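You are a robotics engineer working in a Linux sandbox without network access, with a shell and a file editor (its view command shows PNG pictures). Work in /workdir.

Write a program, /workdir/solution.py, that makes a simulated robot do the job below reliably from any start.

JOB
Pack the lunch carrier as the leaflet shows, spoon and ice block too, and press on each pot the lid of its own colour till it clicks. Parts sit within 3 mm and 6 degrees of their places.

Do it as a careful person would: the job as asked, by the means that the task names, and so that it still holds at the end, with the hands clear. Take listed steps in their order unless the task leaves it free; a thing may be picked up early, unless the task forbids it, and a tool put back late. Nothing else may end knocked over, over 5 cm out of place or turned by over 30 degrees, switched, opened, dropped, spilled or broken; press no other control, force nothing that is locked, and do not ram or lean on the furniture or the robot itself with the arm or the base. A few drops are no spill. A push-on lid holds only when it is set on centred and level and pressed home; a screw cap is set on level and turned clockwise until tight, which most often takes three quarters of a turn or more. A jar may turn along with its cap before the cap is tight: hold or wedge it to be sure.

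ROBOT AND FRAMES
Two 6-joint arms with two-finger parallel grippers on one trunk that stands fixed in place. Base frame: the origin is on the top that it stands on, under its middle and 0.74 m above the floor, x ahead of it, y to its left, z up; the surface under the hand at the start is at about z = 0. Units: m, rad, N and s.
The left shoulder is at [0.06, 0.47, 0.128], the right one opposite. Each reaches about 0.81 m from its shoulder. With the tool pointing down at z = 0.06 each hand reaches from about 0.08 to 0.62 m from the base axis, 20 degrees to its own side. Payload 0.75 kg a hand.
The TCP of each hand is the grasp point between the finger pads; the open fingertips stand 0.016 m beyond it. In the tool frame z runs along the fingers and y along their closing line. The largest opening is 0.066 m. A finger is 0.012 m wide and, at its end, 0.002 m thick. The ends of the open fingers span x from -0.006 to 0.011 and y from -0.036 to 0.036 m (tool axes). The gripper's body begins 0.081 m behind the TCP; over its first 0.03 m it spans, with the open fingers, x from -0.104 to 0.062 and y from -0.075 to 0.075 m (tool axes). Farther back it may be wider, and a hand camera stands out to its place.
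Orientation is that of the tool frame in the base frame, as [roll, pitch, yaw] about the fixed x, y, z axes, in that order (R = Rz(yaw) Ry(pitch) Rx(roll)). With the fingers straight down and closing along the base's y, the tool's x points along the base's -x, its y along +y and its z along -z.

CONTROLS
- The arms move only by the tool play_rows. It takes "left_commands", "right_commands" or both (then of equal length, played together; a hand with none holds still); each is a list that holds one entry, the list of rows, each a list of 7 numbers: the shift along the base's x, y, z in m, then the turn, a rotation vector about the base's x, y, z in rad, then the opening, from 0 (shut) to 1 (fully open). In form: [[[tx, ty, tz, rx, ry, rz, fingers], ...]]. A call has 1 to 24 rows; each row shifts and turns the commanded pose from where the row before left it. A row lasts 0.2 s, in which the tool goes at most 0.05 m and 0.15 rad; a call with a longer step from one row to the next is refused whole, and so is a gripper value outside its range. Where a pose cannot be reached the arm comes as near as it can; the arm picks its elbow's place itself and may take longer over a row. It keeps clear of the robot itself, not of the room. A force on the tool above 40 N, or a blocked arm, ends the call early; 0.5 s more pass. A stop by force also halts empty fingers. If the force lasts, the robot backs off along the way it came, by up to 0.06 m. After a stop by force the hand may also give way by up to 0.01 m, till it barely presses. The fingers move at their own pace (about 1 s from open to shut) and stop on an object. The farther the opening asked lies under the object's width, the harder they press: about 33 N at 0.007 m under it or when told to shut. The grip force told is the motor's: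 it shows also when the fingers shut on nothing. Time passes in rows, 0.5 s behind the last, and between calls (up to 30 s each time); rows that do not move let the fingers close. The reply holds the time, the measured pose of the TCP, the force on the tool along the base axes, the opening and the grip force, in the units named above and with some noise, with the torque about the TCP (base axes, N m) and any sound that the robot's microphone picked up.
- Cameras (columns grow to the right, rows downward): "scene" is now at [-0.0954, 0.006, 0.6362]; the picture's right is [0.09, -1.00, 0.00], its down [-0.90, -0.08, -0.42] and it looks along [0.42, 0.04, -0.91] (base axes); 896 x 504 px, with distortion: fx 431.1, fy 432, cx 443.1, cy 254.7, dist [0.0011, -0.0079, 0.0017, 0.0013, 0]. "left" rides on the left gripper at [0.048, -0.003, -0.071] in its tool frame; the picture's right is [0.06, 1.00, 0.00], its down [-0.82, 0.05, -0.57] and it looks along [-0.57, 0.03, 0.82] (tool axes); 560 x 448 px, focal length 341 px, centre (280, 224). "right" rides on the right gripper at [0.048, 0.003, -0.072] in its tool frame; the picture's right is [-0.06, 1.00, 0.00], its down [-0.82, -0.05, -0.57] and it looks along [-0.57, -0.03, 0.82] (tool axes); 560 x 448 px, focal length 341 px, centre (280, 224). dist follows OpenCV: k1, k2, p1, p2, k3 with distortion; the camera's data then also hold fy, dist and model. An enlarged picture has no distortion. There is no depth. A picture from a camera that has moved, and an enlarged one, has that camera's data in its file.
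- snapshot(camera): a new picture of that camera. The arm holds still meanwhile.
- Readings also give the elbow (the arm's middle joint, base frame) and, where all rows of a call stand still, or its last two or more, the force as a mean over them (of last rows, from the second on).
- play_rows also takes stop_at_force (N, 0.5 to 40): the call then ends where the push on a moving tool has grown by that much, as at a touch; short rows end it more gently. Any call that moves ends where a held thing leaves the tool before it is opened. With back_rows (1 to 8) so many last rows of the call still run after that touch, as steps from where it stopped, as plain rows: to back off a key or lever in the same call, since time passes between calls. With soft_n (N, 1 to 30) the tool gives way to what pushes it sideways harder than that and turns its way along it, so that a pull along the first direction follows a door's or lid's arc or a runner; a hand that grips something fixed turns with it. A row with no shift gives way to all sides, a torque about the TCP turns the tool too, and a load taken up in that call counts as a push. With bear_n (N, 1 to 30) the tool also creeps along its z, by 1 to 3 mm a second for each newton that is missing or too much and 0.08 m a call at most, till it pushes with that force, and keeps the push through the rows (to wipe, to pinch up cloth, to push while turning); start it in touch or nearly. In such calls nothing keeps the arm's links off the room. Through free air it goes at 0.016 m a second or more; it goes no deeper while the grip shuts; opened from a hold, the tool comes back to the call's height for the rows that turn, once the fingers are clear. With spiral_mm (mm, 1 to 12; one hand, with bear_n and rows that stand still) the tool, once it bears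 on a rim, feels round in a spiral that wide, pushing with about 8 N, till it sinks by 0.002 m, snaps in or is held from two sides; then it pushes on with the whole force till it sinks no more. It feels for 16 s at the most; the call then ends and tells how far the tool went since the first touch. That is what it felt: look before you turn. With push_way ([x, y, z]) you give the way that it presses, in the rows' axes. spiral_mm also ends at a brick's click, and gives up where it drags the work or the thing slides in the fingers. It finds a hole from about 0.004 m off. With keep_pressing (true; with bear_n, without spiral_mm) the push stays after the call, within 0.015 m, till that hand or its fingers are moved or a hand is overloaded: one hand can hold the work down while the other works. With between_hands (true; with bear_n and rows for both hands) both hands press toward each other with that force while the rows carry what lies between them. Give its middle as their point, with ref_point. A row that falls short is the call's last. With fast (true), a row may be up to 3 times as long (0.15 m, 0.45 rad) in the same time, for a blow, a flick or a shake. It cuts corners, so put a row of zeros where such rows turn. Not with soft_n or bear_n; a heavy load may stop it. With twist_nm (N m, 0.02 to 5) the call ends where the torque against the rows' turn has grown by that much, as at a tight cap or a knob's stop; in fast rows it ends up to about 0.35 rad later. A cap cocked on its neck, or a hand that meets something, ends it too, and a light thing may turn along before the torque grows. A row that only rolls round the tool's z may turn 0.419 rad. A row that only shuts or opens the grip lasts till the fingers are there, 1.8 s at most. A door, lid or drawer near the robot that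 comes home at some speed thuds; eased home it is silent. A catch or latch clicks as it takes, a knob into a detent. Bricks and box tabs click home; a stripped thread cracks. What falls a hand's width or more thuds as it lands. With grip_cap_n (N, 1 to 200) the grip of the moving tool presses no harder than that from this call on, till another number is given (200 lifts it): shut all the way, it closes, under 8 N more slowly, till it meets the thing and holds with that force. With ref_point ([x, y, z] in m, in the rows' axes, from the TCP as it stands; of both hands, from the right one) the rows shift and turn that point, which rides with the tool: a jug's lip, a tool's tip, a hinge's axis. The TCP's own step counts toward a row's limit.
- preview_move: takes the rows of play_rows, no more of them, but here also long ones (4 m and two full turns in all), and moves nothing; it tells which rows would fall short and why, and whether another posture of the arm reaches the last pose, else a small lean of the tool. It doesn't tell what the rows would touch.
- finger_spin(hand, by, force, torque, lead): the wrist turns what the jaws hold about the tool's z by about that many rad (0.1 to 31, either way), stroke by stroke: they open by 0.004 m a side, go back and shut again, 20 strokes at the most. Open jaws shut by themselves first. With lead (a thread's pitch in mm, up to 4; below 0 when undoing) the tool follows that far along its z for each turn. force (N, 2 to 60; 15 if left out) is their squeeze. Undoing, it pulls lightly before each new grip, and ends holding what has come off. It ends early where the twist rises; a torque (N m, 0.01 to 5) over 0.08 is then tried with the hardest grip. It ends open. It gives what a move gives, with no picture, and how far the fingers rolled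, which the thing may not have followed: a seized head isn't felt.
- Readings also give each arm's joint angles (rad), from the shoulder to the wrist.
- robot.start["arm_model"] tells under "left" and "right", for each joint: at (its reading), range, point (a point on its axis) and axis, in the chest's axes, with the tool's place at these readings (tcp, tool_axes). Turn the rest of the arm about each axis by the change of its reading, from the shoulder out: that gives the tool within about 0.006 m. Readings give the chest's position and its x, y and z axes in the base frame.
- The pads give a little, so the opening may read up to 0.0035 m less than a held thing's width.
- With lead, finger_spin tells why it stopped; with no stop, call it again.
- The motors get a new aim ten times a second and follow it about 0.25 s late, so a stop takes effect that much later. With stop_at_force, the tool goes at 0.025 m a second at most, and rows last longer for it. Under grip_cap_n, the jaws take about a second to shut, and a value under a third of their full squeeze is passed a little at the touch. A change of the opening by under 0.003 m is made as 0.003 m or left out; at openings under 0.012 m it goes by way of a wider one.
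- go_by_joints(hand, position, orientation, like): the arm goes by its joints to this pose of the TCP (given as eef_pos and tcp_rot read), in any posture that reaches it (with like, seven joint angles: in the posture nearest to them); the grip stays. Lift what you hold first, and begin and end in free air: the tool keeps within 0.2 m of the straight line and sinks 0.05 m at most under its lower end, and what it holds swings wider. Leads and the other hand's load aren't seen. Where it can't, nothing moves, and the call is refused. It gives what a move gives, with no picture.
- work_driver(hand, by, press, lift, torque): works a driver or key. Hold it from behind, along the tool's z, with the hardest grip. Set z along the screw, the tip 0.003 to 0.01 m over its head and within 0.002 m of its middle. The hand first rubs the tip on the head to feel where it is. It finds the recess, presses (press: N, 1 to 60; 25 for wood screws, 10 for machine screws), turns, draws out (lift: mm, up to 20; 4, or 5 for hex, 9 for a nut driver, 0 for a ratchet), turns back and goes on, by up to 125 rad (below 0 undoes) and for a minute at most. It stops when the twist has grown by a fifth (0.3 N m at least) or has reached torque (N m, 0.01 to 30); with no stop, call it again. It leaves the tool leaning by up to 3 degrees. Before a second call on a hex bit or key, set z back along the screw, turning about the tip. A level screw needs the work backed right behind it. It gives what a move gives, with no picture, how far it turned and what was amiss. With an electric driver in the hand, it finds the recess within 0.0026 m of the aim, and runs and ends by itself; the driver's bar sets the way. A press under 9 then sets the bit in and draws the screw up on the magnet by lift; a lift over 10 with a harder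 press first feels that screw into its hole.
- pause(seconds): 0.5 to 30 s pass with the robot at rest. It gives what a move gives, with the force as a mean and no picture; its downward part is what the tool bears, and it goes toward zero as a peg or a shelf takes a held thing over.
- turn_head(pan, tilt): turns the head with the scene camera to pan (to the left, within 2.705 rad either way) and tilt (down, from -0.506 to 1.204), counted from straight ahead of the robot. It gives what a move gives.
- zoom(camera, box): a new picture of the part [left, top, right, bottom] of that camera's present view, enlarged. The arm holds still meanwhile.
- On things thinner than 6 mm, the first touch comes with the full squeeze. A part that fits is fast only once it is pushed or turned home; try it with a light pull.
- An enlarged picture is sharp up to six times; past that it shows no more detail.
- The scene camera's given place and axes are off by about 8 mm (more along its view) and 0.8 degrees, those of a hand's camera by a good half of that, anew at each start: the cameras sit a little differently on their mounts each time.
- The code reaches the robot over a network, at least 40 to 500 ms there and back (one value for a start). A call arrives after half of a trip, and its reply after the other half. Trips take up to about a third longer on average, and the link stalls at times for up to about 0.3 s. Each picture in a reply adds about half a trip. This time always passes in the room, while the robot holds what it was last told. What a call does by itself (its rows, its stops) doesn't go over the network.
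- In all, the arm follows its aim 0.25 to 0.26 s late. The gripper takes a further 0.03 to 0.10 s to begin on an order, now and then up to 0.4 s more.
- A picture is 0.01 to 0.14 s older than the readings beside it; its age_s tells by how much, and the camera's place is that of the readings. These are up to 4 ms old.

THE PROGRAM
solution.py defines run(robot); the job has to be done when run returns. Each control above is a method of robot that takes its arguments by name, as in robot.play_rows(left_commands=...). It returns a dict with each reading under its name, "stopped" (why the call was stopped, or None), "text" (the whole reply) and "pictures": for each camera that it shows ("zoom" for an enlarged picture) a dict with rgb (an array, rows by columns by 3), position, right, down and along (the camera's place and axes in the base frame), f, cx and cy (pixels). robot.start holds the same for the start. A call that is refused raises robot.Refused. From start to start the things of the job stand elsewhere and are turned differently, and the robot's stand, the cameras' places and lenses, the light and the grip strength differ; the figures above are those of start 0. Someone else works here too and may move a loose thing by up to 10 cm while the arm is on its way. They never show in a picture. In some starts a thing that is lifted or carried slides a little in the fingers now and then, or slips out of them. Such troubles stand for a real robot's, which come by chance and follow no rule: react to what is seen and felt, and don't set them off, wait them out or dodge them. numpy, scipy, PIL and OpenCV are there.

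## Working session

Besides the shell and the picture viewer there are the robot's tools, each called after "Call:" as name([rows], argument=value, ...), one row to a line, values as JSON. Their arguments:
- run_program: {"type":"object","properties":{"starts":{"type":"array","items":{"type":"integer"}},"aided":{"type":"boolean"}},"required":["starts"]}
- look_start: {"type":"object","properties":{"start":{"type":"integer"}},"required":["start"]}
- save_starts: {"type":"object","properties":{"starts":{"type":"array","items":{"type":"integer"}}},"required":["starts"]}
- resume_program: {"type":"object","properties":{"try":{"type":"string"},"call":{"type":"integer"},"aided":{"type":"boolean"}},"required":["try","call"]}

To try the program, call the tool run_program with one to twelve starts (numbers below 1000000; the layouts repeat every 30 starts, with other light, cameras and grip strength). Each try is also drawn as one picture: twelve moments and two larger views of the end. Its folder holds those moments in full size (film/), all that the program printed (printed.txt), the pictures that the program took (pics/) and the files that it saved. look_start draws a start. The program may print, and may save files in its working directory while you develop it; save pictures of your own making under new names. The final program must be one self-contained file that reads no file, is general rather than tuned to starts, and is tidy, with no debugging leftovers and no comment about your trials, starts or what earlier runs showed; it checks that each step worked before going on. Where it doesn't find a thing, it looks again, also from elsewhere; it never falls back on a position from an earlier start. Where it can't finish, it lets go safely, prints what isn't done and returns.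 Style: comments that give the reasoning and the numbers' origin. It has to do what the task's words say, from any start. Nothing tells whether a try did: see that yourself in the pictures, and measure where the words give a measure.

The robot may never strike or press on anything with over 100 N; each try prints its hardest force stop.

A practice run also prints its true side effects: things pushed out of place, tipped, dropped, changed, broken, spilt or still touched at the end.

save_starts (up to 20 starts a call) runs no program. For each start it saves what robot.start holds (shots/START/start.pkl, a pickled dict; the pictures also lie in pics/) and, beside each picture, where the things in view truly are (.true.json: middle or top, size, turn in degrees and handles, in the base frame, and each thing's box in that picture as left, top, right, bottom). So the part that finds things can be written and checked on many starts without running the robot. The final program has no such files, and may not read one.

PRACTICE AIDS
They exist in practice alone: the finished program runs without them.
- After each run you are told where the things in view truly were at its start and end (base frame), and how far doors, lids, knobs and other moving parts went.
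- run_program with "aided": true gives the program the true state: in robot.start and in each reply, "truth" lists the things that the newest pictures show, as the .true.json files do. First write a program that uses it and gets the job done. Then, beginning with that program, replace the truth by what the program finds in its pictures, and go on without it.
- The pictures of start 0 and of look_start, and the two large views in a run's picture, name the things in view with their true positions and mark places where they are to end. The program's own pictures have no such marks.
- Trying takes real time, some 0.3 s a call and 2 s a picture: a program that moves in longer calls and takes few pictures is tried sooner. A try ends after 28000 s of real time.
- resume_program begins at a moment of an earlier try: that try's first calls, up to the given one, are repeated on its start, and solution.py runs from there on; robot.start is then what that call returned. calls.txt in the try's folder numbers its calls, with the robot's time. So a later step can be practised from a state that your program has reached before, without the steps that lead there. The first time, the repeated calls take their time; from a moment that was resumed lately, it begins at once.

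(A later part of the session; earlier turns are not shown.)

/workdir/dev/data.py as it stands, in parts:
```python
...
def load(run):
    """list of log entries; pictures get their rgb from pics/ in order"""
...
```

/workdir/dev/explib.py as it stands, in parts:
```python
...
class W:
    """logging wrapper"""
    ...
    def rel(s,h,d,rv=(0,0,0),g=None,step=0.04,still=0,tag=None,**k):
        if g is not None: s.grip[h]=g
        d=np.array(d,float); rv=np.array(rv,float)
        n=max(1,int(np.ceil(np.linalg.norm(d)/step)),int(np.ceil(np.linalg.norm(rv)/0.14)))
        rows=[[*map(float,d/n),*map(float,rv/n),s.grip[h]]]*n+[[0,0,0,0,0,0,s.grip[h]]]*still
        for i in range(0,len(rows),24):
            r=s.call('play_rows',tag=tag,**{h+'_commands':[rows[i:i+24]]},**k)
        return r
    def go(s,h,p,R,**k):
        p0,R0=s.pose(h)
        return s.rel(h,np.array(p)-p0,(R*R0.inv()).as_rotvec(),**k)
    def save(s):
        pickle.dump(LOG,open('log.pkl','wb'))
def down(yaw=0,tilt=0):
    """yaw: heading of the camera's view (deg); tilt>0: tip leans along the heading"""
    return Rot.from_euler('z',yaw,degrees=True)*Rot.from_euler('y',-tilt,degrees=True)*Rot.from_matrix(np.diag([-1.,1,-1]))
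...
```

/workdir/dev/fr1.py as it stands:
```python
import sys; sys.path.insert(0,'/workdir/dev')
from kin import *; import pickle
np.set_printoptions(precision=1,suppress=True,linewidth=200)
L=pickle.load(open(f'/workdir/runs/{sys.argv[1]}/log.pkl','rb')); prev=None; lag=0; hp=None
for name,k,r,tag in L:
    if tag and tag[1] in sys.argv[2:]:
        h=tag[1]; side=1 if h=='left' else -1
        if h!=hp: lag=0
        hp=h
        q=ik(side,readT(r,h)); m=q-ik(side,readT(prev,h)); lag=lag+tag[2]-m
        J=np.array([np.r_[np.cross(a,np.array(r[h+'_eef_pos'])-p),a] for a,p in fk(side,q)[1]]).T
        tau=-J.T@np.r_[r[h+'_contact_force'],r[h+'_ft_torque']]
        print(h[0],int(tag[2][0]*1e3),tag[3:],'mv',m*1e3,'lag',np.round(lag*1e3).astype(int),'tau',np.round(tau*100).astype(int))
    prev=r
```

View /workdir/dev/a.png

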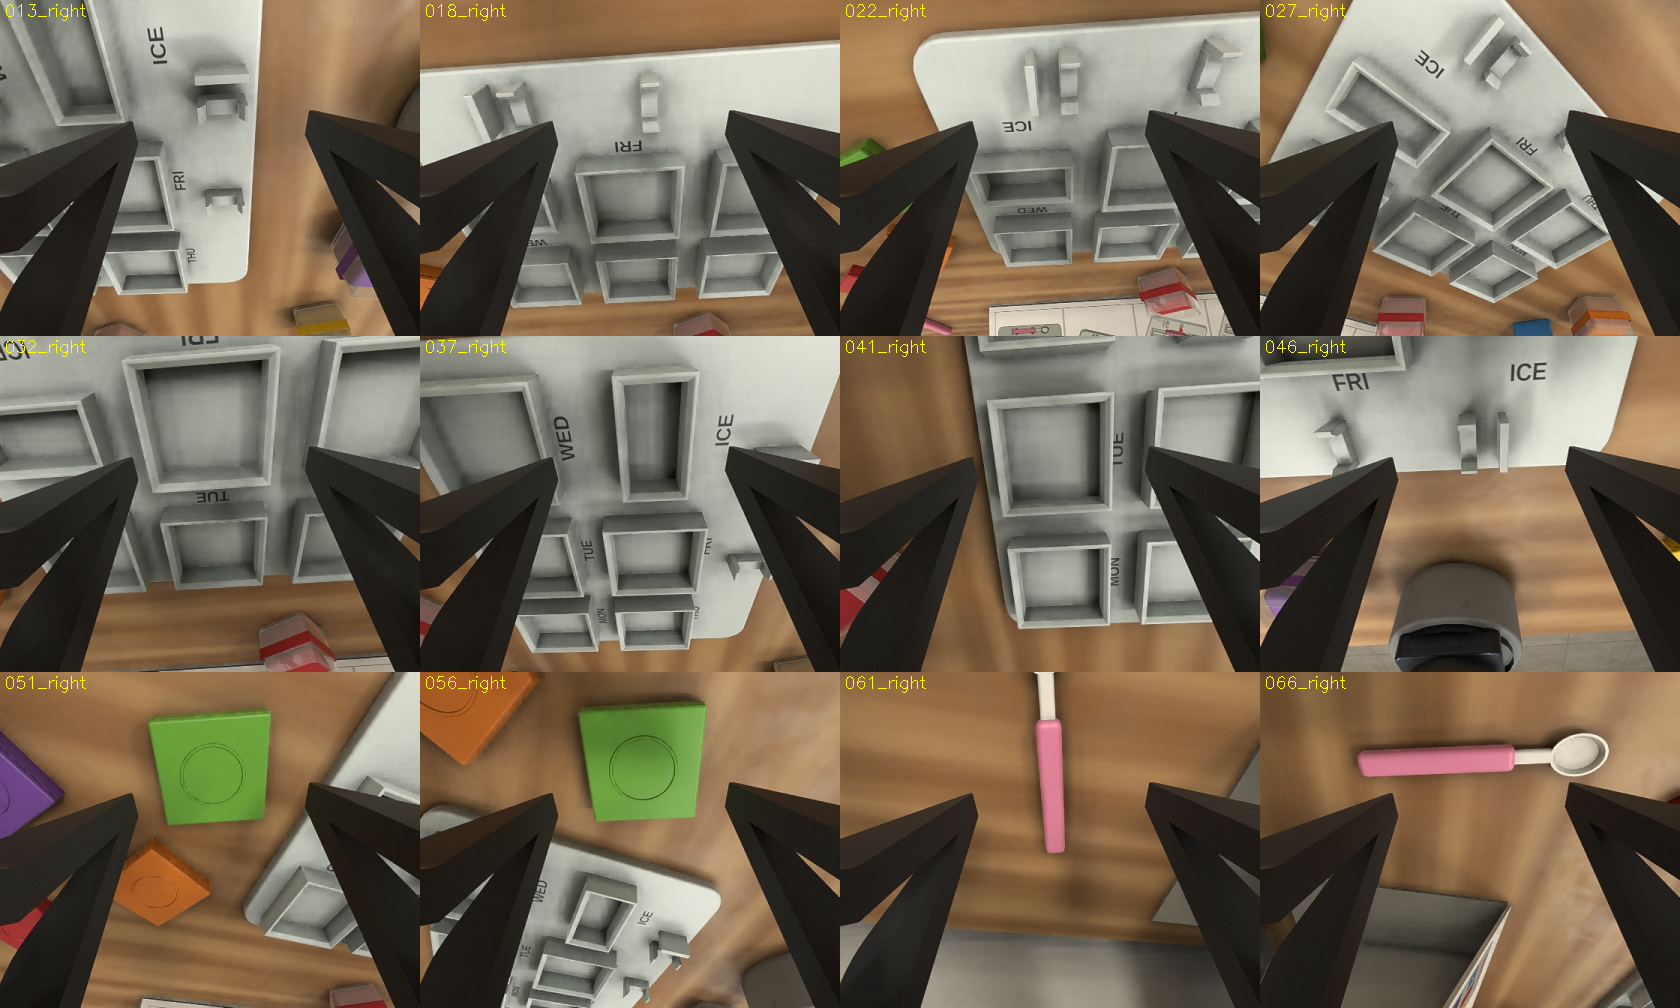

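```bash
cd /workdir; python dev/fr1.py 007_start4 left; python - <<'E'
import pickle,numpy as np
np.set_printoptions(precision=3,suppress=True,linewidth=200)
d=pickle.load(open('shots/0/start.pkl','rb'))
print(d['arm_model']['left'])
L=pickle.load(open('runs/007_start4/log.pkl','rb'))
print(L[5][2]['text'])
E
```

```text
l 50 (3, 2) mv [ 47.1  50.9 -52.   42.3  44.6  52.5] lag [ 3 -1  2  8  5 -3] tau [ -52   -9 -160  -12 -124    0]
l -5 (1, 2) mv [-1.3  1.1 -2.1 -0.1  1.1 -1.3] lag [-1 -7  9  3 -1 -6] tau [  2  11 -24  -6 -32   2]
l -5 (1, 2) mv [-7.6  0.2  2.5 -2.4 -7.3 -7.5] lag [  2 -12  12   0   2  -4] tau [  7  47 113  -4  66  -1]
l -5 (1, 2) mv [-6.2  0.2  6.8 -2.9 -5.2 -6.2] lag [  3 -17  10  -2   2  -3] tau [-29  44 152 -19  95   0]
l -5 (1, 2) mv [-7.2 -1.4  8.3 -6.7 -7.5 -5.9] lag [  5 -21   7   0   4  -2] tau [ 39  51 204   8 136   1]
l -5 (1, 2) mv [-3.2  0.3 -0.8 -4.2  1.8 -3.9] lag [  3 -26  12  -1  -2  -3] tau [-12 -12  99 -14  96  -2]
l -5 (1, 2) mv [ -3.   -1.7   9.2  -2.6 -15.4  -1.7] lag [  1 -29   8  -3   8  -6] tau [ -1  51 231  -3 160   1]
l -5 (1, 2) mv [ -3.   -5.    2.4  -9.   -1.6 -10.2] lag [ -1 -30  11   1   5  -1] tau [  2   1 243  -3 196  -4]
l -5 (1, 2) mv [-8.2 -1.   0.9 -0.4  0.  -8.2] lag [  3 -34  15  -4  -1   2] tau [  4 -36  97  -2 103  -2]
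l -5 (1, 2) mv [-1.2 -5.4  2.2 -9.  -1.9 -0.3] lag [ -1 -33  18   0  -4  -2] tau [-23  10 202 -20 157  -2]
l -5 (1, 2) mv [ -8.6  -7.4  11.4  -1.3 -11.6  -8.2] lag [  2 -31  11  -4   3   1] tau [-21  17 192 -16 146   0]
l 0 (0, 15) mv [ 0.4 -2.6  1.5 -1.  -0.7  0.6] lag [  2 -28  10  -3   4   0] tau [-21  22 157 -16 114   0]
l 10 (1, 0) mv [ 7.4 -0.3  0.4  2.  -1.   7.3] lag [  5 -18  -1   5  15   3] tau [  9 -42  54   7  75   1]
l 10 (1, 0) mv [12.   0.6 -7.   9.3 11.6  9. ] lag [ 3 -8 -4  6 13  4] tau [  32  -67 -159   19  -91    1]
l 10 (1, 0) mv [ 7.4 -0.3 -6.4 12.   8.  14.4] lag [ 5  2 -7  4 15  0] tau [  23  -56 -178   16 -110    0]
l 10 (1, 0) mv [ 11.4  10.4 -13.6   6.3  16.    9.8] lag [ 4  1 -4  8  9  0] tau [   0  -82 -185   11 -107    3]
l 10 (1, 0) mv [ 7.   9.5 -8.6 13.7  7.   4.2] lag [ 7  2 -5  4 12  6] tau [  29  -16 -144   20 -108   -1]
l 0 (0, 5) mv [ 0.3  0.4 -0.7  0.   0.3  0.3] lag [ 6  2 -4  4 12  5] tau [  28  -40 -141   19  -95   -2]
l -60 (1, 2) mv [-59.3 -35.   59.2 -56.8 -59.4 -53.8] lag [  6 -23  -4   1  11  -1] tau [ -3 -29 178  -5 155  -1]
l 60 (1, 2) mv [ 62.7  28.4 -45.1  52.4  52.3  54.3] lag [  3   8 -18   8  19   5] tau [  -1  -43 -184    7 -122    0]
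l -60 (6, 2) mv [-58.  -23.3  34.6 -52.2 -46.8 -47.7] lag [  1 -29   7   1   6  -7] tau [ 41  -1 221  13 177  -2]
l 60 (6, 2) mv [ 55.5  26.5 -34.7  54.9  41.9  50. ] lag [  5   5 -18   6  24   3] tau [ -24  -77 -191   -3 -116   -1]
l -40 (2, 2) mv [-38.7  -7.5  24.8 -35.3 -30.6 -35.8] lag [  4 -28  -3   1  14  -2] tau [ 37  14 146  13 118   4]
l 40 (2, 2) mv [ 41.1  14.6 -37.2  33.2  39.6  38.4] lag [ 3 -2 -6  8 15  0] tau [  -3  -97 -205    3 -115    1]
l 0 (0, 50) mv [ 0.4  2.4 -3.7  0.   1.3  0.4] lag [ 3 -5 -2  8 14 -1] tau [  9   7 -56  11 -47   3]
{'at': [1.07687, 0.46373, 0.0, 0.79639, 0.00052, 1.89735, 1.07146], 'range': [[-3.05433, 3.05433], [-1.81514, 1.22173], [0.0, 0.0], [0.03491, 3.10669], [-3.05433, 3.05433], [-1.8326, 2.19911], [-3.05433, 3.05433]], 'point': [[0.06, 0.47, -0.048], [0.06, 0.47, 0.0], [0.06, 0.47, 0.0], [0.1489, 0.305, 0.2417], [0.2392, 0.1373, 0.3028], [0.2843, 0.0534, 0.3334], [0.2835, 0.0549, 0.2287]], 'axis': [[0.0, 0.0, -1.0], [0.8805, 0.4741, 0.0], [0.0, 0.0, 0.0], [0.8805, 0.4741, 0.0], [-0.4514, 0.8383, -0.3056], [0.8805, 0.474, -0.0005], [0.008, -0.0138, 0.9999]], 'slides': [False, False, False, False, False, False, False], 'tcp': [0.2828, 0.0562, 0.1337], 'tool_axes': [[-1.0, 0.0047, 0.0073], [0.0048, 0.9999, 0.0138], [-0.0072, 0.0138, -0.9999]]}
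clock: 9.5
left_eef_pos: [0.3208, 0.0627, 0.1299]
left_tcp_rot: [-3.124, -0.063, 1.567]
left_contact_force: [3.6, -4.5, 1.3]
left_mean force: [3.07, -5.0, 1.56]
left_ft_torque: [0.18, 0.05, 0.0]
left_width: 0.0659
left_finger_force: 0.1
left_joint angles: [1.009, 0.508, 0.0, 1.171, -0.019, 1.527, -0.564]
left_elbow: [0.165, 0.302, 0.361]
right_eef_pos: [0.3008, -0.1842, 0.2499]
right_tcp_rot: [-3.128, -0.012, -3.138]
right_contact_force: [-1.7, -1.7, -1.0]
right_mean force: [-0.94, -0.97, -0.81]
right_ft_torque: [0.07, -0.05, -0.03]
right_width: 0.0659
right_finger_force: 0.1
right_joint angles: [0.871, 0.063, 0.0, 1.421, 0.0, 1.676, 0.866]
right_elbow: [0.1112, -0.41, 0.4239]
left joints allow a turn about the tool's z of: [2.443, -3.491]
chest position: [-0.0001, -0.0, 0.1278]
chest axes: [[1.0, 0.0, 0.0], [0.0, 1.0, 0.0], [0.0, 0.0, 1.0]]
head pan, tilt: [0.072, 1.115]
```

```bash
cd /workdir; python - <<'E'
import json
for t in json.load(open('shots/4/pics/000_scene.true.json'))['things']: print(t['name'],t['centre'],t['yaw'])
E
cat dev/explib.py > solution.py; cat >> solution.py <<'E'
def run(robot):
    w=W(robot); h='right'
    def pr(tag,r): print(tag,np.round(np.array(r[h+'_eef_pos'])*1e3,1).tolist(),np.round(np.array(r[h+'_tcp_rot']),3).tolist(),r[h+'_contact_force'],r['clock'],r['stopped'])
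    pr('go',w.go(h,[0.30,-0.60,0.10],down(0),g=0,still=3))
    for i in range(5): pr('zero',w.rel(h,[0,0,0]))
    for i in range(3): pr('zero4',w.rel(h,[0,0,0],still=4))
    for i in range(4): pr('dz-3',w.rel(h,[0,0,-.003],still=1))
    pr('down',w.rel(h,[0,0,-.05],step=.01,still=1))
    for i in range(7): pr('dz-10',w.rel(h,[0,0,-.01],step=.005,still=2))
    pr('up',w.rel(h,[0,0,.09],step=.01,still=1))
    r=w.rel(h,[0,0,-.06],step=.005,stop_at_force=6); pr('touch',r); print(r['text'].split('clock')[0])
    pr('zero',w.rel(h,[0,0,0]))
    r=w.rel(h,[0,0,0],still=10,bear_n=25); pr('bear',r); print(r['text'].split('clock')[0])
    pr('zero',w.rel(h,[0,0,0]))
    pr('up',w.rel(h,[0,0,.05],step=.01,still=1))
    w.save()
E
```

```text
lunch carrier [0.239, 0.016, 0.014] -95.0
carrot pot [0.309, 0.261, 0.022] 28.0
pea pot [0.449, 0.346, 0.022] -15.0
plum pot [0.045, 0.101, 0.022] 167.0
mango pot [0.069, 0.242, 0.022] 104.0
beetroot pot [0.443, 0.067, 0.022] -148.0
ice block [0.393, 0.236, 0.032] 140.0
feeding spoon [0.542, -0.298, 0.006] 10.0
orange pot lid [0.309, -0.187, 0.007] 57.0
green pot lid [0.215, -0.171, 0.007] 109.0
purple pot lid [0.253, -0.289, 0.007] 48.0
yellow pot lid [0.035, -0.191, 0.007] -76.0
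red pot lid [0.377, -0.282, 0.007] -49.0
leaflet [0.601, 0.031, 0.133] -92.0
```

```bash
cd /workdir; sed -i 's/\[0.30,-0.60,0.10\]/[0.42,-0.42,0.10]/' solution.py
```

```text
(no output)
```

Call:
run_program(starts=[4])

```text
start 4: the program ran to its end; ended at 41 s after 27 calls; force stops 3, the hardest at 56 N; side effects: none; picture: runs/008_start4/film.png
truly, at the start (base frame, m): lunch carrier middle [0.239, 0.016, 0.014], turned -95.0 degrees; carrot pot middle [0.309, 0.261, 0.022], turned 28.0 degrees; pea pot middle [0.449, 0.346, 0.022], turned -15.0 degrees; plum pot middle [0.045, 0.101, 0.022], turned 167.0 degrees; mango pot middle [0.069, 0.242, 0.022], turned 104.0 degrees; beetroot pot middle [0.443, 0.067, 0.022], turned -148.0 degrees; ice block middle [0.393, 0.236, 0.032], turned 140.0 degrees; feeding spoon middle [0.542, -0.298, 0.006], turned 10.0 degrees; orange pot lid middle [0.309, -0.187, 0.007], turned 57.0 degrees; green pot lid middle [0.215, -0.171, 0.007], turned 109.0 degrees; purple pot lid middle [0.253, -0.289, 0.007], turned 48.0 degrees; yellow pot lid middle [0.035, -0.191, 0.007], turned -76.0 degrees; red pot lid middle [0.377, -0.282, 0.007], turned -49.0 degrees; leaflet middle [0.601, 0.031, 0.133], turned -92.0 degrees
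truly, at the end (base frame, m): lunch carrier middle [0.239, 0.016, 0.014], turned -95.0 degrees; carrot pot middle [0.309, 0.261, 0.022], turned 28.0 degrees; pea pot middle [0.449, 0.346, 0.022], turned -15.0 degrees; plum pot middle [0.045, 0.101, 0.022], turned 167.0 degrees; mango pot middle [0.069, 0.242, 0.022], turned 104.0 degrees; beetroot pot middle [0.443, 0.067, 0.022], turned -148.0 degrees; ice block middle [0.393, 0.236, 0.032], turned 140.0 degrees; feeding spoon middle [0.542, -0.298, 0.006], turned 10.0 degrees; orange pot lid middle [0.309, -0.187, 0.007], turned 57.0 degrees; green pot lid middle [0.215, -0.171, 0.007], turned 109.0 degrees; purple pot lid middle [0.253, -0.289, 0.007], turned 48.0 degrees; yellow pot lid middle [0.035, -0.191, 0.007], turned -76.0 degrees; red pot lid middle [0.377, -0.282, 0.007], turned -49.0 degrees; leaflet middle [0.601, 0.031, 0.133], turned -92.0 degrees
4 None
zero4 [419.2, -419.6, 102.0] [3.131, 0.0, 3.14] [0.1, -0.1, 1.3] 11.1 None
zero4 [419.1, -419.6, 101.8] [3.131, 0.0, 3.14] [-0.4, 0.0, 0.5] 12.8 None
dz-3 [420.2, -419.9, 101.3] [3.131, 0.004, -3.141] [1.2, 0.4, 2.6] 13.9 None
dz-3 [420.1, -419.8, 98.8] [3.131, 0.004, 3.14] [1.1, -0.8, 1.9] 15.0 None
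dz-3 [419.7, -420.0, 94.8] [3.131, 0.004, 3.14] [1.7, -0.4, 3.5] 16.1 None
dz-3 [419.9, -420.0, 92.5] [3.131, 0.004, 3.14] [0.3, -0.2, 2.9] 17.2 None
down [419.0, -420.6, 43.4] [3.131, 0.005, -3.141] [1.7, 0.1, 1.5] 19.1 None
dz-10 [419.1, -420.8, 32.9] [3.131, 0.004, -3.141] [0.6, 0.3, 2.7] 20.6 None
dz-10 [418.7, -420.9, 22.5] [3.131, 0.004, 3.14] [-0.3, -0.2, 2.6] 22.1 None
dz-10 [419.7, -420.6, 16.1] [3.131, 0.005, 3.14] [-3.2, -0.7, 15.0] 23.6 None
STOP 18 stopped in row 4 (right hand): the force on the tool passed its limit at 48 N (the readings are from after the stop); the commanded pose is now the measured one
dz-10 [419.7, -419.7, 16.4] [3.13, 0.012, 3.141] [0.4, 1.8, 1.8] 25.0 stopped in row 4 (right hand): the force on the tool passed its limit at 48 N (the readings are from after the stop); the commanded pose is now the measured one
dz-10 [419.8, -419.6, 16.1] [3.13, 0.014, 3.142] [-11.1, -1.7, 25.9] 26.5 None
STOP 20 stopped in row 3 (right hand): the force on the tool passed its limit at 56 N (the readings are from after the stop); the commanded pose is now the measured one
dz-10 [419.7, -419.7, 16.3] [3.13, 0.021, -3.142] [-1.6, 0.6, 4.4] 27.8 stopped in row 3 (right hand): the force on the tool passed its limit at 56 N (the readings are from after the stop); the commanded pose is now the measured one
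dz-10 [419.6, -419.7, 16.2] [3.128, 0.026, 3.141] [-9.8, -1.6, 25.4] 29.3 None
up [418.6, -418.6, 88.9] [3.131, 0.0, 3.14] [0.0, -0.3, -3.5] 32.0 None
touch [421.9, -418.6, 41.3] [3.129, 0.03, 3.141] [0.1, 1.0, 2.3] 35.1 None

zero [421.7, -418.6, 41.0] [3.129, 0.028, 3.141] [0.7, 0.2, 2.2] 36.0 None
STOP 25 stopped in row 8 (right hand): the force on the tool passed its limit at 44 N (the readings are from after the stop); the commanded pose is now the measured one
bear [422.9, -418.5, 16.5] [3.128, 0.037, 3.14] [-0.9, 0.2, 5.4] 38.4 stopped in row 8 (right hand): the force on the tool passed its limit at 44 N (the readings are from after the stop); the commanded pose is now the measured one

zero [422.9, -418.5, 16.6] [3.128, 0.037, 3.14] [-1.6, -0.4, 0.4] 39.3 None
up [420.9, -418.6, 59.6] [3.131, 0.017, 3.14] [0.7, 0.5, -4.1] 41.2 None
```

```bash
cd /workdir; head -12 runs/008_start4/printed.txt; cat runs/008_start4/calls.txt | head -40; python - <<'E'
import pickle
L=pickle.load(open('/workdir/runs/008_start4/log.pkl','rb'))
for i in (23,25): print(L[i][0],{k:v for k,v in L[i][2].items() if k not in ('text','pictures') and not k.startswith('left')}); print(L[i][2]['text'][-700:])
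E
```

```text
go [420.1, -419.4, 103.1] [3.131, 0.004, 3.14] [0.5, 0.1, 2.3] 2.9 None
zero [419.9, -419.4, 102.9] [3.131, 0.004, 3.14] [-0.2, 0.3, 2.8] 3.8 None
zero [419.8, -419.4, 102.7] [3.131, 0.002, 3.14] [0.6, 0.0, 2.4] 4.7 None
zero [419.7, -419.4, 102.6] [3.131, 0.002, 3.14] [0.2, 0.5, 1.7] 5.6 None
zero [419.5, -419.4, 102.5] [3.131, 0.002, 3.14] [0.7, -0.4, 1.3] 6.5 None
zero [419.5, -419.4, 102.4] [3.131, 0.002, 3.14] [0.2, 0.6, 1.5] 7.6 None
zero4 [419.3, -419.5, 102.1] [3.131, 0.0, 3.14] [-0.3, 0.6, 1.3] 9.4 None
zero4 [419.2, -419.6, 102.0] [3.131, 0.0, 3.14] [0.1, -0.1, 1.3] 11.1 None
zero4 [419.1, -419.6, 101.8] [3.131, 0.0, 3.14] [-0.4, 0.0, 0.5] 12.8 None
dz-3 [420.2, -419.9, 101.3] [3.131, 0.004, -3.141] [1.2, 0.4, 2.6] 13.9 None
dz-3 [420.1, -419.8, 98.8] [3.131, 0.004, 3.14] [1.1, -0.8, 1.9] 15.0 None
dz-3 [419.7, -420.0, 94.8] [3.131, 0.004, 3.14] [1.7, -0.4, 3.5] 16.1 None
1 2.9 s play_rows
2 3.8 s play_rows
3 4.7 s play_rows
4 5.6 s play_rows
5 6.5 s play_rows
6 7.6 s play_rows
7 9.4 s play_rows
8 11.1 s play_rows
9 12.8 s play_rows
10 13.9 s play_rows
11 15.0 s play_rows
12 16.1 s play_rows
13 17.2 s play_rows
14 19.1 s play_rows
15 20.6 s play_rows
16 22.1 s play_rows
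17 23.6 s play_rows
18 25.0 s play_rows
19 26.5 s play_rows
20 27.8 s play_rows
21 29.3 s play_rows
22 32.0 s play_rows
23 35.1 s play_rows
24 36.0 s play_rows
25 38.4 s play_rows
26 39.3 s play_rows
27 41.2 s play_rows
play_rows {'stopped': None, 'clock': 35.1, 'right_eef_pos': [0.4219, -0.4186, 0.0413], 'right_tcp_rot': [3.129, 0.03, 3.141], 'right_contact_force': [0.1, 1.0, 2.3], 'right_ft_torque': [-0.01, 0.11, -0.01], 'right_width': 0.0, 'right_finger_force': 0.1, 'right_joint angles': [0.136, 0.183, 0.0, 1.995, 0.01, 0.934, 0.129], 'right_elbow': [0.1721, -0.4551, 0.4119], "right joints allow a turn about the tool's z of": [2.793, -3.142], 'chest position': [-0.0001, -0.0, 0.1278], 'chest axes': [[1.0, 0.0, 0.0], [0.0, 1.0, 0.0], [0.0, 0.0, 1.0]], 'head pan, tilt': [0.072, 1.115], 'stops so far': '2, the hardest at 56 N'}
[0.04, 0.0, -0.03]
left_width: 0.0659
left_finger_force: 0.0
left_joint angles: [0.915, 0.326, 0.0, 1.183, 0.003, 1.649, 0.911]
left_elbow: [0.1532, 0.3491, 0.3932]
right_eef_pos: [0.4219, -0.4186, 0.0413]
right_tcp_rot: [3.129, 0.03, 3.141]
right_contact_force: [0.1, 1.0, 2.3]
right_ft_torque: [-0.01, 0.11, -0.01]
right_width: 0.0
right_finger_force: 0.1
right_joint angles: [0.136, 0.183, 0.0, 1.995, 0.01, 0.934, 0.129]
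right_elbow: [0.1721, -0.4551, 0.4119]
right joints allow a turn about the tool's z of: [2.793, -3.142]
chest position: [-0.0001, -0.0, 0.1278]
chest axes: [[1.0, 0.0, 0.0], [0.0, 1.0, 0.0], [0.0, 0.0, 1.0]]
head pan, tilt: [0.072, 1.115]
stops so far: 2, the hardest at 56 N
play_rows {'stopped': 'stopped in row 8 (right hand): the force on the tool passed its limit at 44 N (the readings are from after the stop); the commanded pose is now the measured one', 'clock': 38.4, 'right_eef_pos': [0.4229, -0.4185, 0.0165], 'right_tcp_rot': [3.128, 0.037, 3.14], 'right_contact_force': [-0.9, 0.2, 5.4], 'right_mean force': [-1.78, 0.01, 9.13], 'right_ft_torque': [0.05, 0.07, 0.01], 'right_width': 0.0, 'right_finger_force': 0.2, 'right_joint angles': [0.136, 0.232, 0.0, 2.025, 0.01, 0.848, 0.129], 'right_elbow': [0.186, -0.453, 0.4059], "right joints allow a turn about the tool's z of": [2.793, -3.142], 'chest position': [-0.0001, -0.0, 0.1278], 'chest axes': [[1.0, 0.0, 0.0001], [0.0, 1.0, -0.0001], [-0.0001, 0.0001, 1.0]], 'head pan, tilt': [0.072, 1.115], 'stops so far': '3, the hardest at 56 N', 'stopped in row 8 (right hand)': 'the force on the tool passed its limit at 44 N (the readings are from after the stop); the commanded pose is now the measured one'}
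t_tcp_rot: [3.128, 0.037, 3.14]
right_contact_force: [-0.9, 0.2, 5.4]
right_mean force: [-1.78, 0.01, 9.13]
right_ft_torque: [0.05, 0.07, 0.01]
right_width: 0.0
right_finger_force: 0.2
right_joint angles: [0.136, 0.232, 0.0, 2.025, 0.01, 0.848, 0.129]
right_elbow: [0.186, -0.453, 0.4059]
right joints allow a turn about the tool's z of: [2.793, -3.142]
chest position: [-0.0001, -0.0, 0.1278]
chest axes: [[1.0, 0.0, 0.0001], [0.0, 1.0, -0.0001], [-0.0001, 0.0001, 1.0]]
head pan, tilt: [0.072, 1.115]
stops so far: 3, the hardest at 56 N
stopped in row 8 (right hand): the force on the tool passed its limit at 44 N (the readings are from after the stop); the commanded pose is now the measured one
```

```bash
cd /workdir; ls runs/008_start4/film; python -c "
import cv2
im=cv2.imread('runs/008_start4/film.png'); print(im.shape)"
```

```text
00_0s.png
01_6s.png
02_6s.png
03_11s.png
04_16s.png
05_22s.png
06_22s.png
07_28s.png
08_35s.png
09_41s.png
10_41s.png
11_41s.png
(1000, 1280, 3)
```

View /workdir/runs/008_start4/film.png

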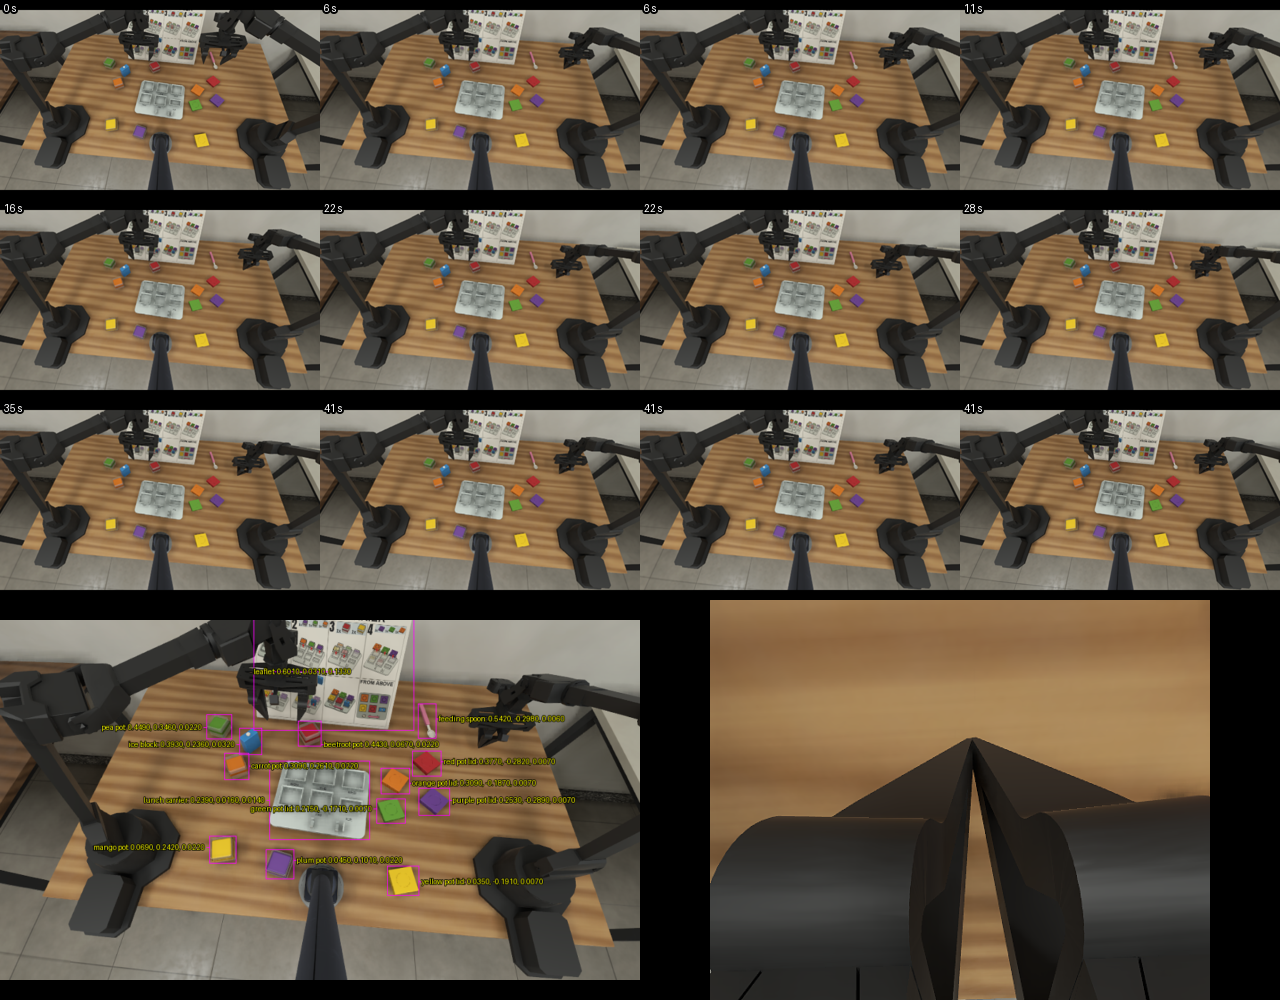

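```bash
mkdir -p /workdir/src; cd /workdir/src
cat > p0_geom.py <<'E'
"""Pack the lunch carrier as its leaflet shows: pots, their lids, the spoon and the ice block.

The arms' readings are off by millimetres and degrees, while a pot has about 1 mm of play in its
well. So everything is measured in pictures: outlines of known shapes are fitted to the edges seen.
The fits to the carrier and to the fingers also feed a Kalman filter that learns each arm's errors.
Units are m, rad and N. A pose is a 4 x 4 matrix, in the base frame unless its name says otherwise.
"""
from collections import namedtuple
from itertools import product

import cv2
import numpy as np


class Trouble(Exception):
    """A step did not work out; it may be tried again after a fresh look."""


# ---------------------------------------------------------------- poses

def pose(R=np.eye(3), p=(0, 0, 0)):
    T = np.eye(4)
    T[:3, :3], T[:3, 3] = R, p
    return T


def inv(T):
    return pose(T[:3, :3].T, -T[:3, :3].T @ T[:3, 3])


def apply(T, points):
    return np.asarray(points) @ T[:3, :3].T + T[:3, 3]


def rx(a):
    c, s = np.cos(a), np.sin(a)
    return np.array([[1, 0, 0], [0, c, -s], [0, s, c]])


def ry(a):
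    c, s = np.cos(a), np.sin(a)
    return np.array([[c, 0, s], [0, 1, 0], [-s, 0, c]])


def rz(a):
    c, s = np.cos(a), np.sin(a)
    return np.array([[c, -s, 0], [s, c, 0], [0, 0, 1]])


def flat(x, y, yaw=0.0, z=0.0):
    """Pose of something that stands level."""
    return pose(rz(yaw), (x, y, z))


def raised(T, dz):
    return flat(0, 0, 0, dz) @ T


def yaw_of(T):
    return np.arctan2(T[1, 0], T[0, 0])


def lean_of(T):
    return np.arccos(np.clip(T[2, 2], -1, 1))


def wrap(a, period=2 * np.pi):
    return (a + period / 2) % period - period / 2


def rotvec(R):
    axis = np.array([R[2, 1] - R[1, 2], R[0, 2] - R[2, 0], R[1, 0] - R[0, 1]]) / 2
    sine, cosine = np.linalg.norm(axis), (np.trace(R) - 1) / 2
    if sine > 1e-6:
        return axis * np.arctan2(sine, cosine) / sine
    return axis if cosine > 0 else cv2.Rodrigues(R.copy())[0].ravel()


def twist(x):
    """Pose from a shift and a rotation vector."""
    return pose(cv2.Rodrigues(np.array(x[3:], float))[0], x[:3])


def untwist(T):
    return np.r_[T[:3, 3], rotvec(T[:3, :3])]


def spread(shift, turn):
    """Covariance of a twist from standard deviations (one for all axes, or one per axis)."""
    return np.diag(np.r_[np.ones(3) * shift, np.ones(3) * turn] ** 2)


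# ---------------------------------------------------------------- the arms' kinematics

# Link lengths and joint ranges are those of robot.start["arm_model"]. The six angles used here
# are waist, shoulder, elbow, forearm roll, wrist pitch and spin.
SIDE = {'left': 1, 'right': -1}
UPPER_ARM, ELBOW_BEND, FOREARM, WRIST_TO_TCP = np.hypot(0.3, 0.06), np.arctan2(0.06, 0.3), 0.3, 0.1997
JOINT_LOW = np.array([-3.05, -1.81, 0.2, -3.05, 0.0, -3.05])    # the elbow is straight at 0.2
JOINT_HIGH = np.array([3.05, 1.22, 3.10, 3.05, 2.19, 3.05])
TOOL_DOWN = np.diag([-1.0, 1.0, -1.0])
FINGERTIP = np.array([0.0035, 0.0, 0.0165])     # middle of the fingers' ends, tool frame
FULL_OPENING = 0.066
# Nominal camera poses in the tool frame; the true ones are learnt from the fingers' outlines.
HAND_CAMERA = {'left': twist([0.0476, -0.0028, -0.0713, -0.4902, -0.4619, 1.4595]),
               'right': twist([0.0474, 0.0028, -0.0718, -0.4692, -0.4980, 1.5745])}


def shoulder(hand):
    return np.array([0.06, 0.47 * SIDE[hand], 0.128])


def links(hand, q):
    """Elbow, wrist and tool pose at these joint angles."""
    waist = rz(q[0])
    elbow = shoulder(hand) + waist @ ry(q[1] + ELBOW_BEND)[:, 2] * UPPER_ARM
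    forearm = waist @ ry(q[1] + q[2])
    wrist = elbow + forearm[:, 2] * FOREARM
    R = forearm @ rz(q[3]) @ ry(q[4]) @ rz(q[5])
    return elbow, wrist, pose(R, wrist + R[:, 2] * WRIST_TO_TCP)


def forward(hand, q):
    return links(hand, q)[2]


def inverse(hand, T):
    """Joint angles, elbow up, for a tool pose; out of reach the elbow comes out straight."""
    d = T[:3, 3] - T[:3, 2] * WRIST_TO_TCP - shoulder(hand)
    span = np.linalg.norm(d)
    waist, slope = np.arctan2(d[1], d[0]), np.arctan2(np.hypot(d[0], d[1]), d[2])
    above = np.arccos(min(1, (UPPER_ARM ** 2 + span ** 2 - FOREARM ** 2) / (2 * UPPER_ARM * span)))
    below = np.arccos(min(1, (FOREARM ** 2 + span ** 2 - UPPER_ARM ** 2) / (2 * FOREARM * span)))
    lift = slope - above - ELBOW_BEND
    W = (rz(waist) @ ry(slope + below)).T @ T[:3, :3]
    return np.array([waist, lift, slope + below - lift, np.arctan2(W[1, 2], W[0, 2]),
                     np.arccos(np.clip(W[2, 2], -1, 1)), np.arctan2(W[2, 1], -W[2, 0])])


def tool_pose(position, heading, tilt=0.0):
    """Tool pointing down, its camera looking toward heading, the fingertips tilted that way."""
    return pose(rz(heading) @ ry(-tilt) @ TOOL_DOWN, position)


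def heading_of(T):
    return np.arctan2(-T[0, 1], T[1, 1])


E
cat > p1_shapes.py <<'E'
# ---------------------------------------------------------------- shapes

# All sizes were measured by fitting these shapes to close-up pictures. A shape's origin is the
# middle of its underside. An outline is that of a convex set of points; its cue tells what changes
# across it, `seen` which of its points can be seen from where, and `solid` which solid it lies on.
Outline = namedtuple('Outline', 'points cue seen solid', defaults=(None, 0))
Box = namedtuple('Box', 'pose half')
Shape = namedtuple('Shape', 'outlines solids')


def box(hx, hy, z0, z1, x=0.0, y=0.0):
    return Box(flat(x, y, 0, (z0 + z1) / 2), np.array([hx, hy, (z1 - z0) / 2]))


def placed(T, solids):
    return [Box(T @ b.pose, b.half) for b in solids]


def ring(hx, hy, z, radius=0.0, x=0.0, y=0.0):
    """Points round a level rectangle with rounded corners."""
    arc = np.linspace(0, np.pi / 2, 5 if radius else 1)
    return np.array([[x + sx * (hx - radius) + radius * np.cos(a), y + sy * (hy - radius) + radius * np.sin(a), z]
                     for k, (sx, sy) in enumerate(((1, 1), (-1, 1), (-1, -1), (1, -1)))
                     for a in arc + k * np.pi / 2])


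def block(hx, hy, z0, z1, radius, top_edge, bottom_edge):
    """Points of a block with rounded corners and edges."""
    rings = []
    for a in np.linspace(0, np.pi / 2, 4):
        for edge, z in ((top_edge, z1 - top_edge * (1 - np.sin(a))), (bottom_edge, z0 + bottom_edge * (1 - np.sin(a)))):
            inset = edge * (1 - np.cos(a))
            rings.append(ring(hx - inset, hy - inset, z, max(radius - inset, 0)))
    return np.unique(np.vstack(rings), axis=0)


def through(points, eye, z, half):
    """Whether the rays from the eye to the points pass through a square at height z."""
    crossing = eye + (points - eye) * ((z - eye[2]) / (points[:, 2] - eye[2]))[:, None]
    return (np.abs(crossing[:, :2]) < half).all(axis=1)


def pot_shape():
    """A clear pot shows full colour only in the food, seen through its mouth, and in its band."""
    food, mouth, band = 0.0363, 0.0439, 0.02516
    outlines = [Outline(block(0.02374, 0.02374, 0.02, food, 0.005, 0.0046, 0.0046), 'colour',
                        lambda X, eye: through(X, eye, mouth, 0.0228) & (X[:, 2] > 0.03)),
                Outline(ring(0.0243, 0.0243, mouth, 0.0062), 'colour', lambda X, eye: through(X, eye, food, 0.0217))]
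    for side in range(4):
        R = rz(side * np.pi / 2)
        face = np.array([[band, y, z] for y in (-band, band) for z in (0.01976, 0.0286)]) @ R.T
        outlines.append(Outline(face, 'colour', lambda X, eye, normal=R[:, 0]:
                                (eye - X) @ normal > 0.25 * np.linalg.norm(eye - X, axis=1)))
    return Shape(outlines, [box(0.025, 0.025, 0, 0.044)])


def finger_shape(width):
    """Both fingers as the hand's camera sees them, in the tool frame."""
    finger = np.array([[0.0145, 0.0153, -0.014], [0.0085, 0.0002, 0.0176],
                       [-0.0015, -0.0001, 0.0168], [-0.0188, 0.0048, -0.03]]) + [0, width / 2, 0]
    return Shape([Outline(finger * [1, side, 1], 'finger') for side in (1, -1)], [])


# The carrier's x runs to the right and its y upward in the leaflet's view from above.
PLATE_TOP, RIM_TOP = 0.0105, 0.0258
WELLS = [(-0.08, 0.061), (0.0, 0.061), (0.08, 0.061), (-0.08, -0.019), (0.0, -0.019), (0.08, -0.019)]
ICE_WELL = 5
SPOON_SEAT = flat(0.0195, -0.083, 0, 0.0185)    # handle's middle in the two cradles, bowl toward -x


def carrier_shape(filled=()):
    outlines = [Outline(block(0.125, 0.102, 0, PLATE_TOP, 0.018, 0.0022, 0.0022), 'plate')]
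    solids = [box(0.125, 0.102, 0, PLATE_TOP)]
    for k, (x, y) in enumerate(WELLS):
        hy = 0.017 if k == ICE_WELL else 0.03
        outlines.append(Outline(ring(0.03, hy, RIM_TOP, 0, x, y), 'rim', None, len(solids)))
        if k not in filled:
            # The foot of the chamfer shows as an edge only on walls that face the eye.
            def facing(X, eye, middle=np.array([x, y]), half=np.array([0.026, hy - 0.004])):
                outward = np.trunc((X[:, :2] - middle) / half * 1.001)
                return ((eye - X)[:, :2] * outward).sum(axis=1) < 0.7 * (eye - X)[:, 2]
            outlines.append(Outline(ring(0.026, hy - 0.004, 0.0234, 0, x, y), 'hole', facing, len(solids)))
        solids.append(box(0.03, hy, PLATE_TOP, RIM_TOP, x, y))
    return Shape(outlines, solids + [box(0.0405, 0.012, PLATE_TOP, 0.027, 0.03, -0.083)])


SHAPES = {
    'pot': pot_shape(),
    'lid': Shape([Outline(block(0.0279, 0.0279, 0, 0.0134, 0.0009, 0.0019, 0.0001), 'colour')],
                 [box(0.028, 0.028, 0, 0.0134)]),
    'ice block': Shape([Outline(block(0.0248, 0.012, 0, 0.0596, 0.0027, 0.0024, 0.0024), 'colour')],
                       [box(0.025, 0.012, 0, 0.064)]),
    # The spoon's origin is under the middle of its handle; neck and bowl are white and lie toward -x.
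    'spoon': Shape([Outline(block(0.045, 0.00705, 0, 0.012, 0.0037, 0.004, 0.004), 'colour')],
                   [box(0.045, 0.007, 0, 0.012), box(0.026, 0.012, 0, 0.012, -0.071)]),
}
SYMMETRY = {'pot': 4, 'lid': 4, 'ice block': 2, 'spoon': 1}

# The leaflet is a 0.42 x 0.3 m board that leans back; its origin is the middle of its lower edge.
BOARD = pose(rx(np.radians(60.4)), (0, 0, 0.004))
LEAFLET = Shape([Outline(apply(BOARD, ring(0.21, 0.15, 0, 0, 0, 0.15)), 'plate', lambda X, eye: X[:, 2] < 0.08)],
                [Box(BOARD @ flat(0, 0.15, 0, -0.005), np.array([0.21, 0.15, 0.005])), box(0.21, 0.085, 0, 0.02, 0, 0.11)])
# Where its view from above shows the five pots, on the board, in the order of WELLS.
PLAN = [(0.1218, 0.0858), (0.1508, 0.0858), (0.1799, 0.0858), (0.1218, 0.0566), (0.1508, 0.0566)]

# Hue and the half-width of its range (degrees), wide enough for the cameras' colour casts.
HUES = {'red': (1, 10), 'orange': (26, 10), 'yellow': (48, 10), 'green': (93, 28),
        'purple': (276, 30), 'blue': (207, 18), 'pink': (340, 12)}
POT_COLOURS = ('red', 'orange', 'yellow', 'green', 'purple')


E
cat > p2_vision.py <<'E'
# ---------------------------------------------------------------- fitting shapes to pictures

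class View:
    """A picture without distortion, and what in it is hidden by the robot."""

    def __init__(self, camera, picture, width=None):
        self.camera, self.f = camera, picture['f']
        self.centre = np.array([picture['cx'], picture['cy']]) - 0.5
        rgb = picture['rgb']
        if 'dist' in picture:
            lens = np.array([[self.f, 0, picture['cx']], [0, picture['fy'], picture['cy']], [0, 0, 1]])
            ideal = lens.copy()
            ideal[1, 1] = self.f
            rgb = cv2.undistort(rgb, lens, np.array(picture['dist']), None, ideal)
        self.rgb = cv2.GaussianBlur(rgb.astype(np.float32), (0, 0), 0.7)
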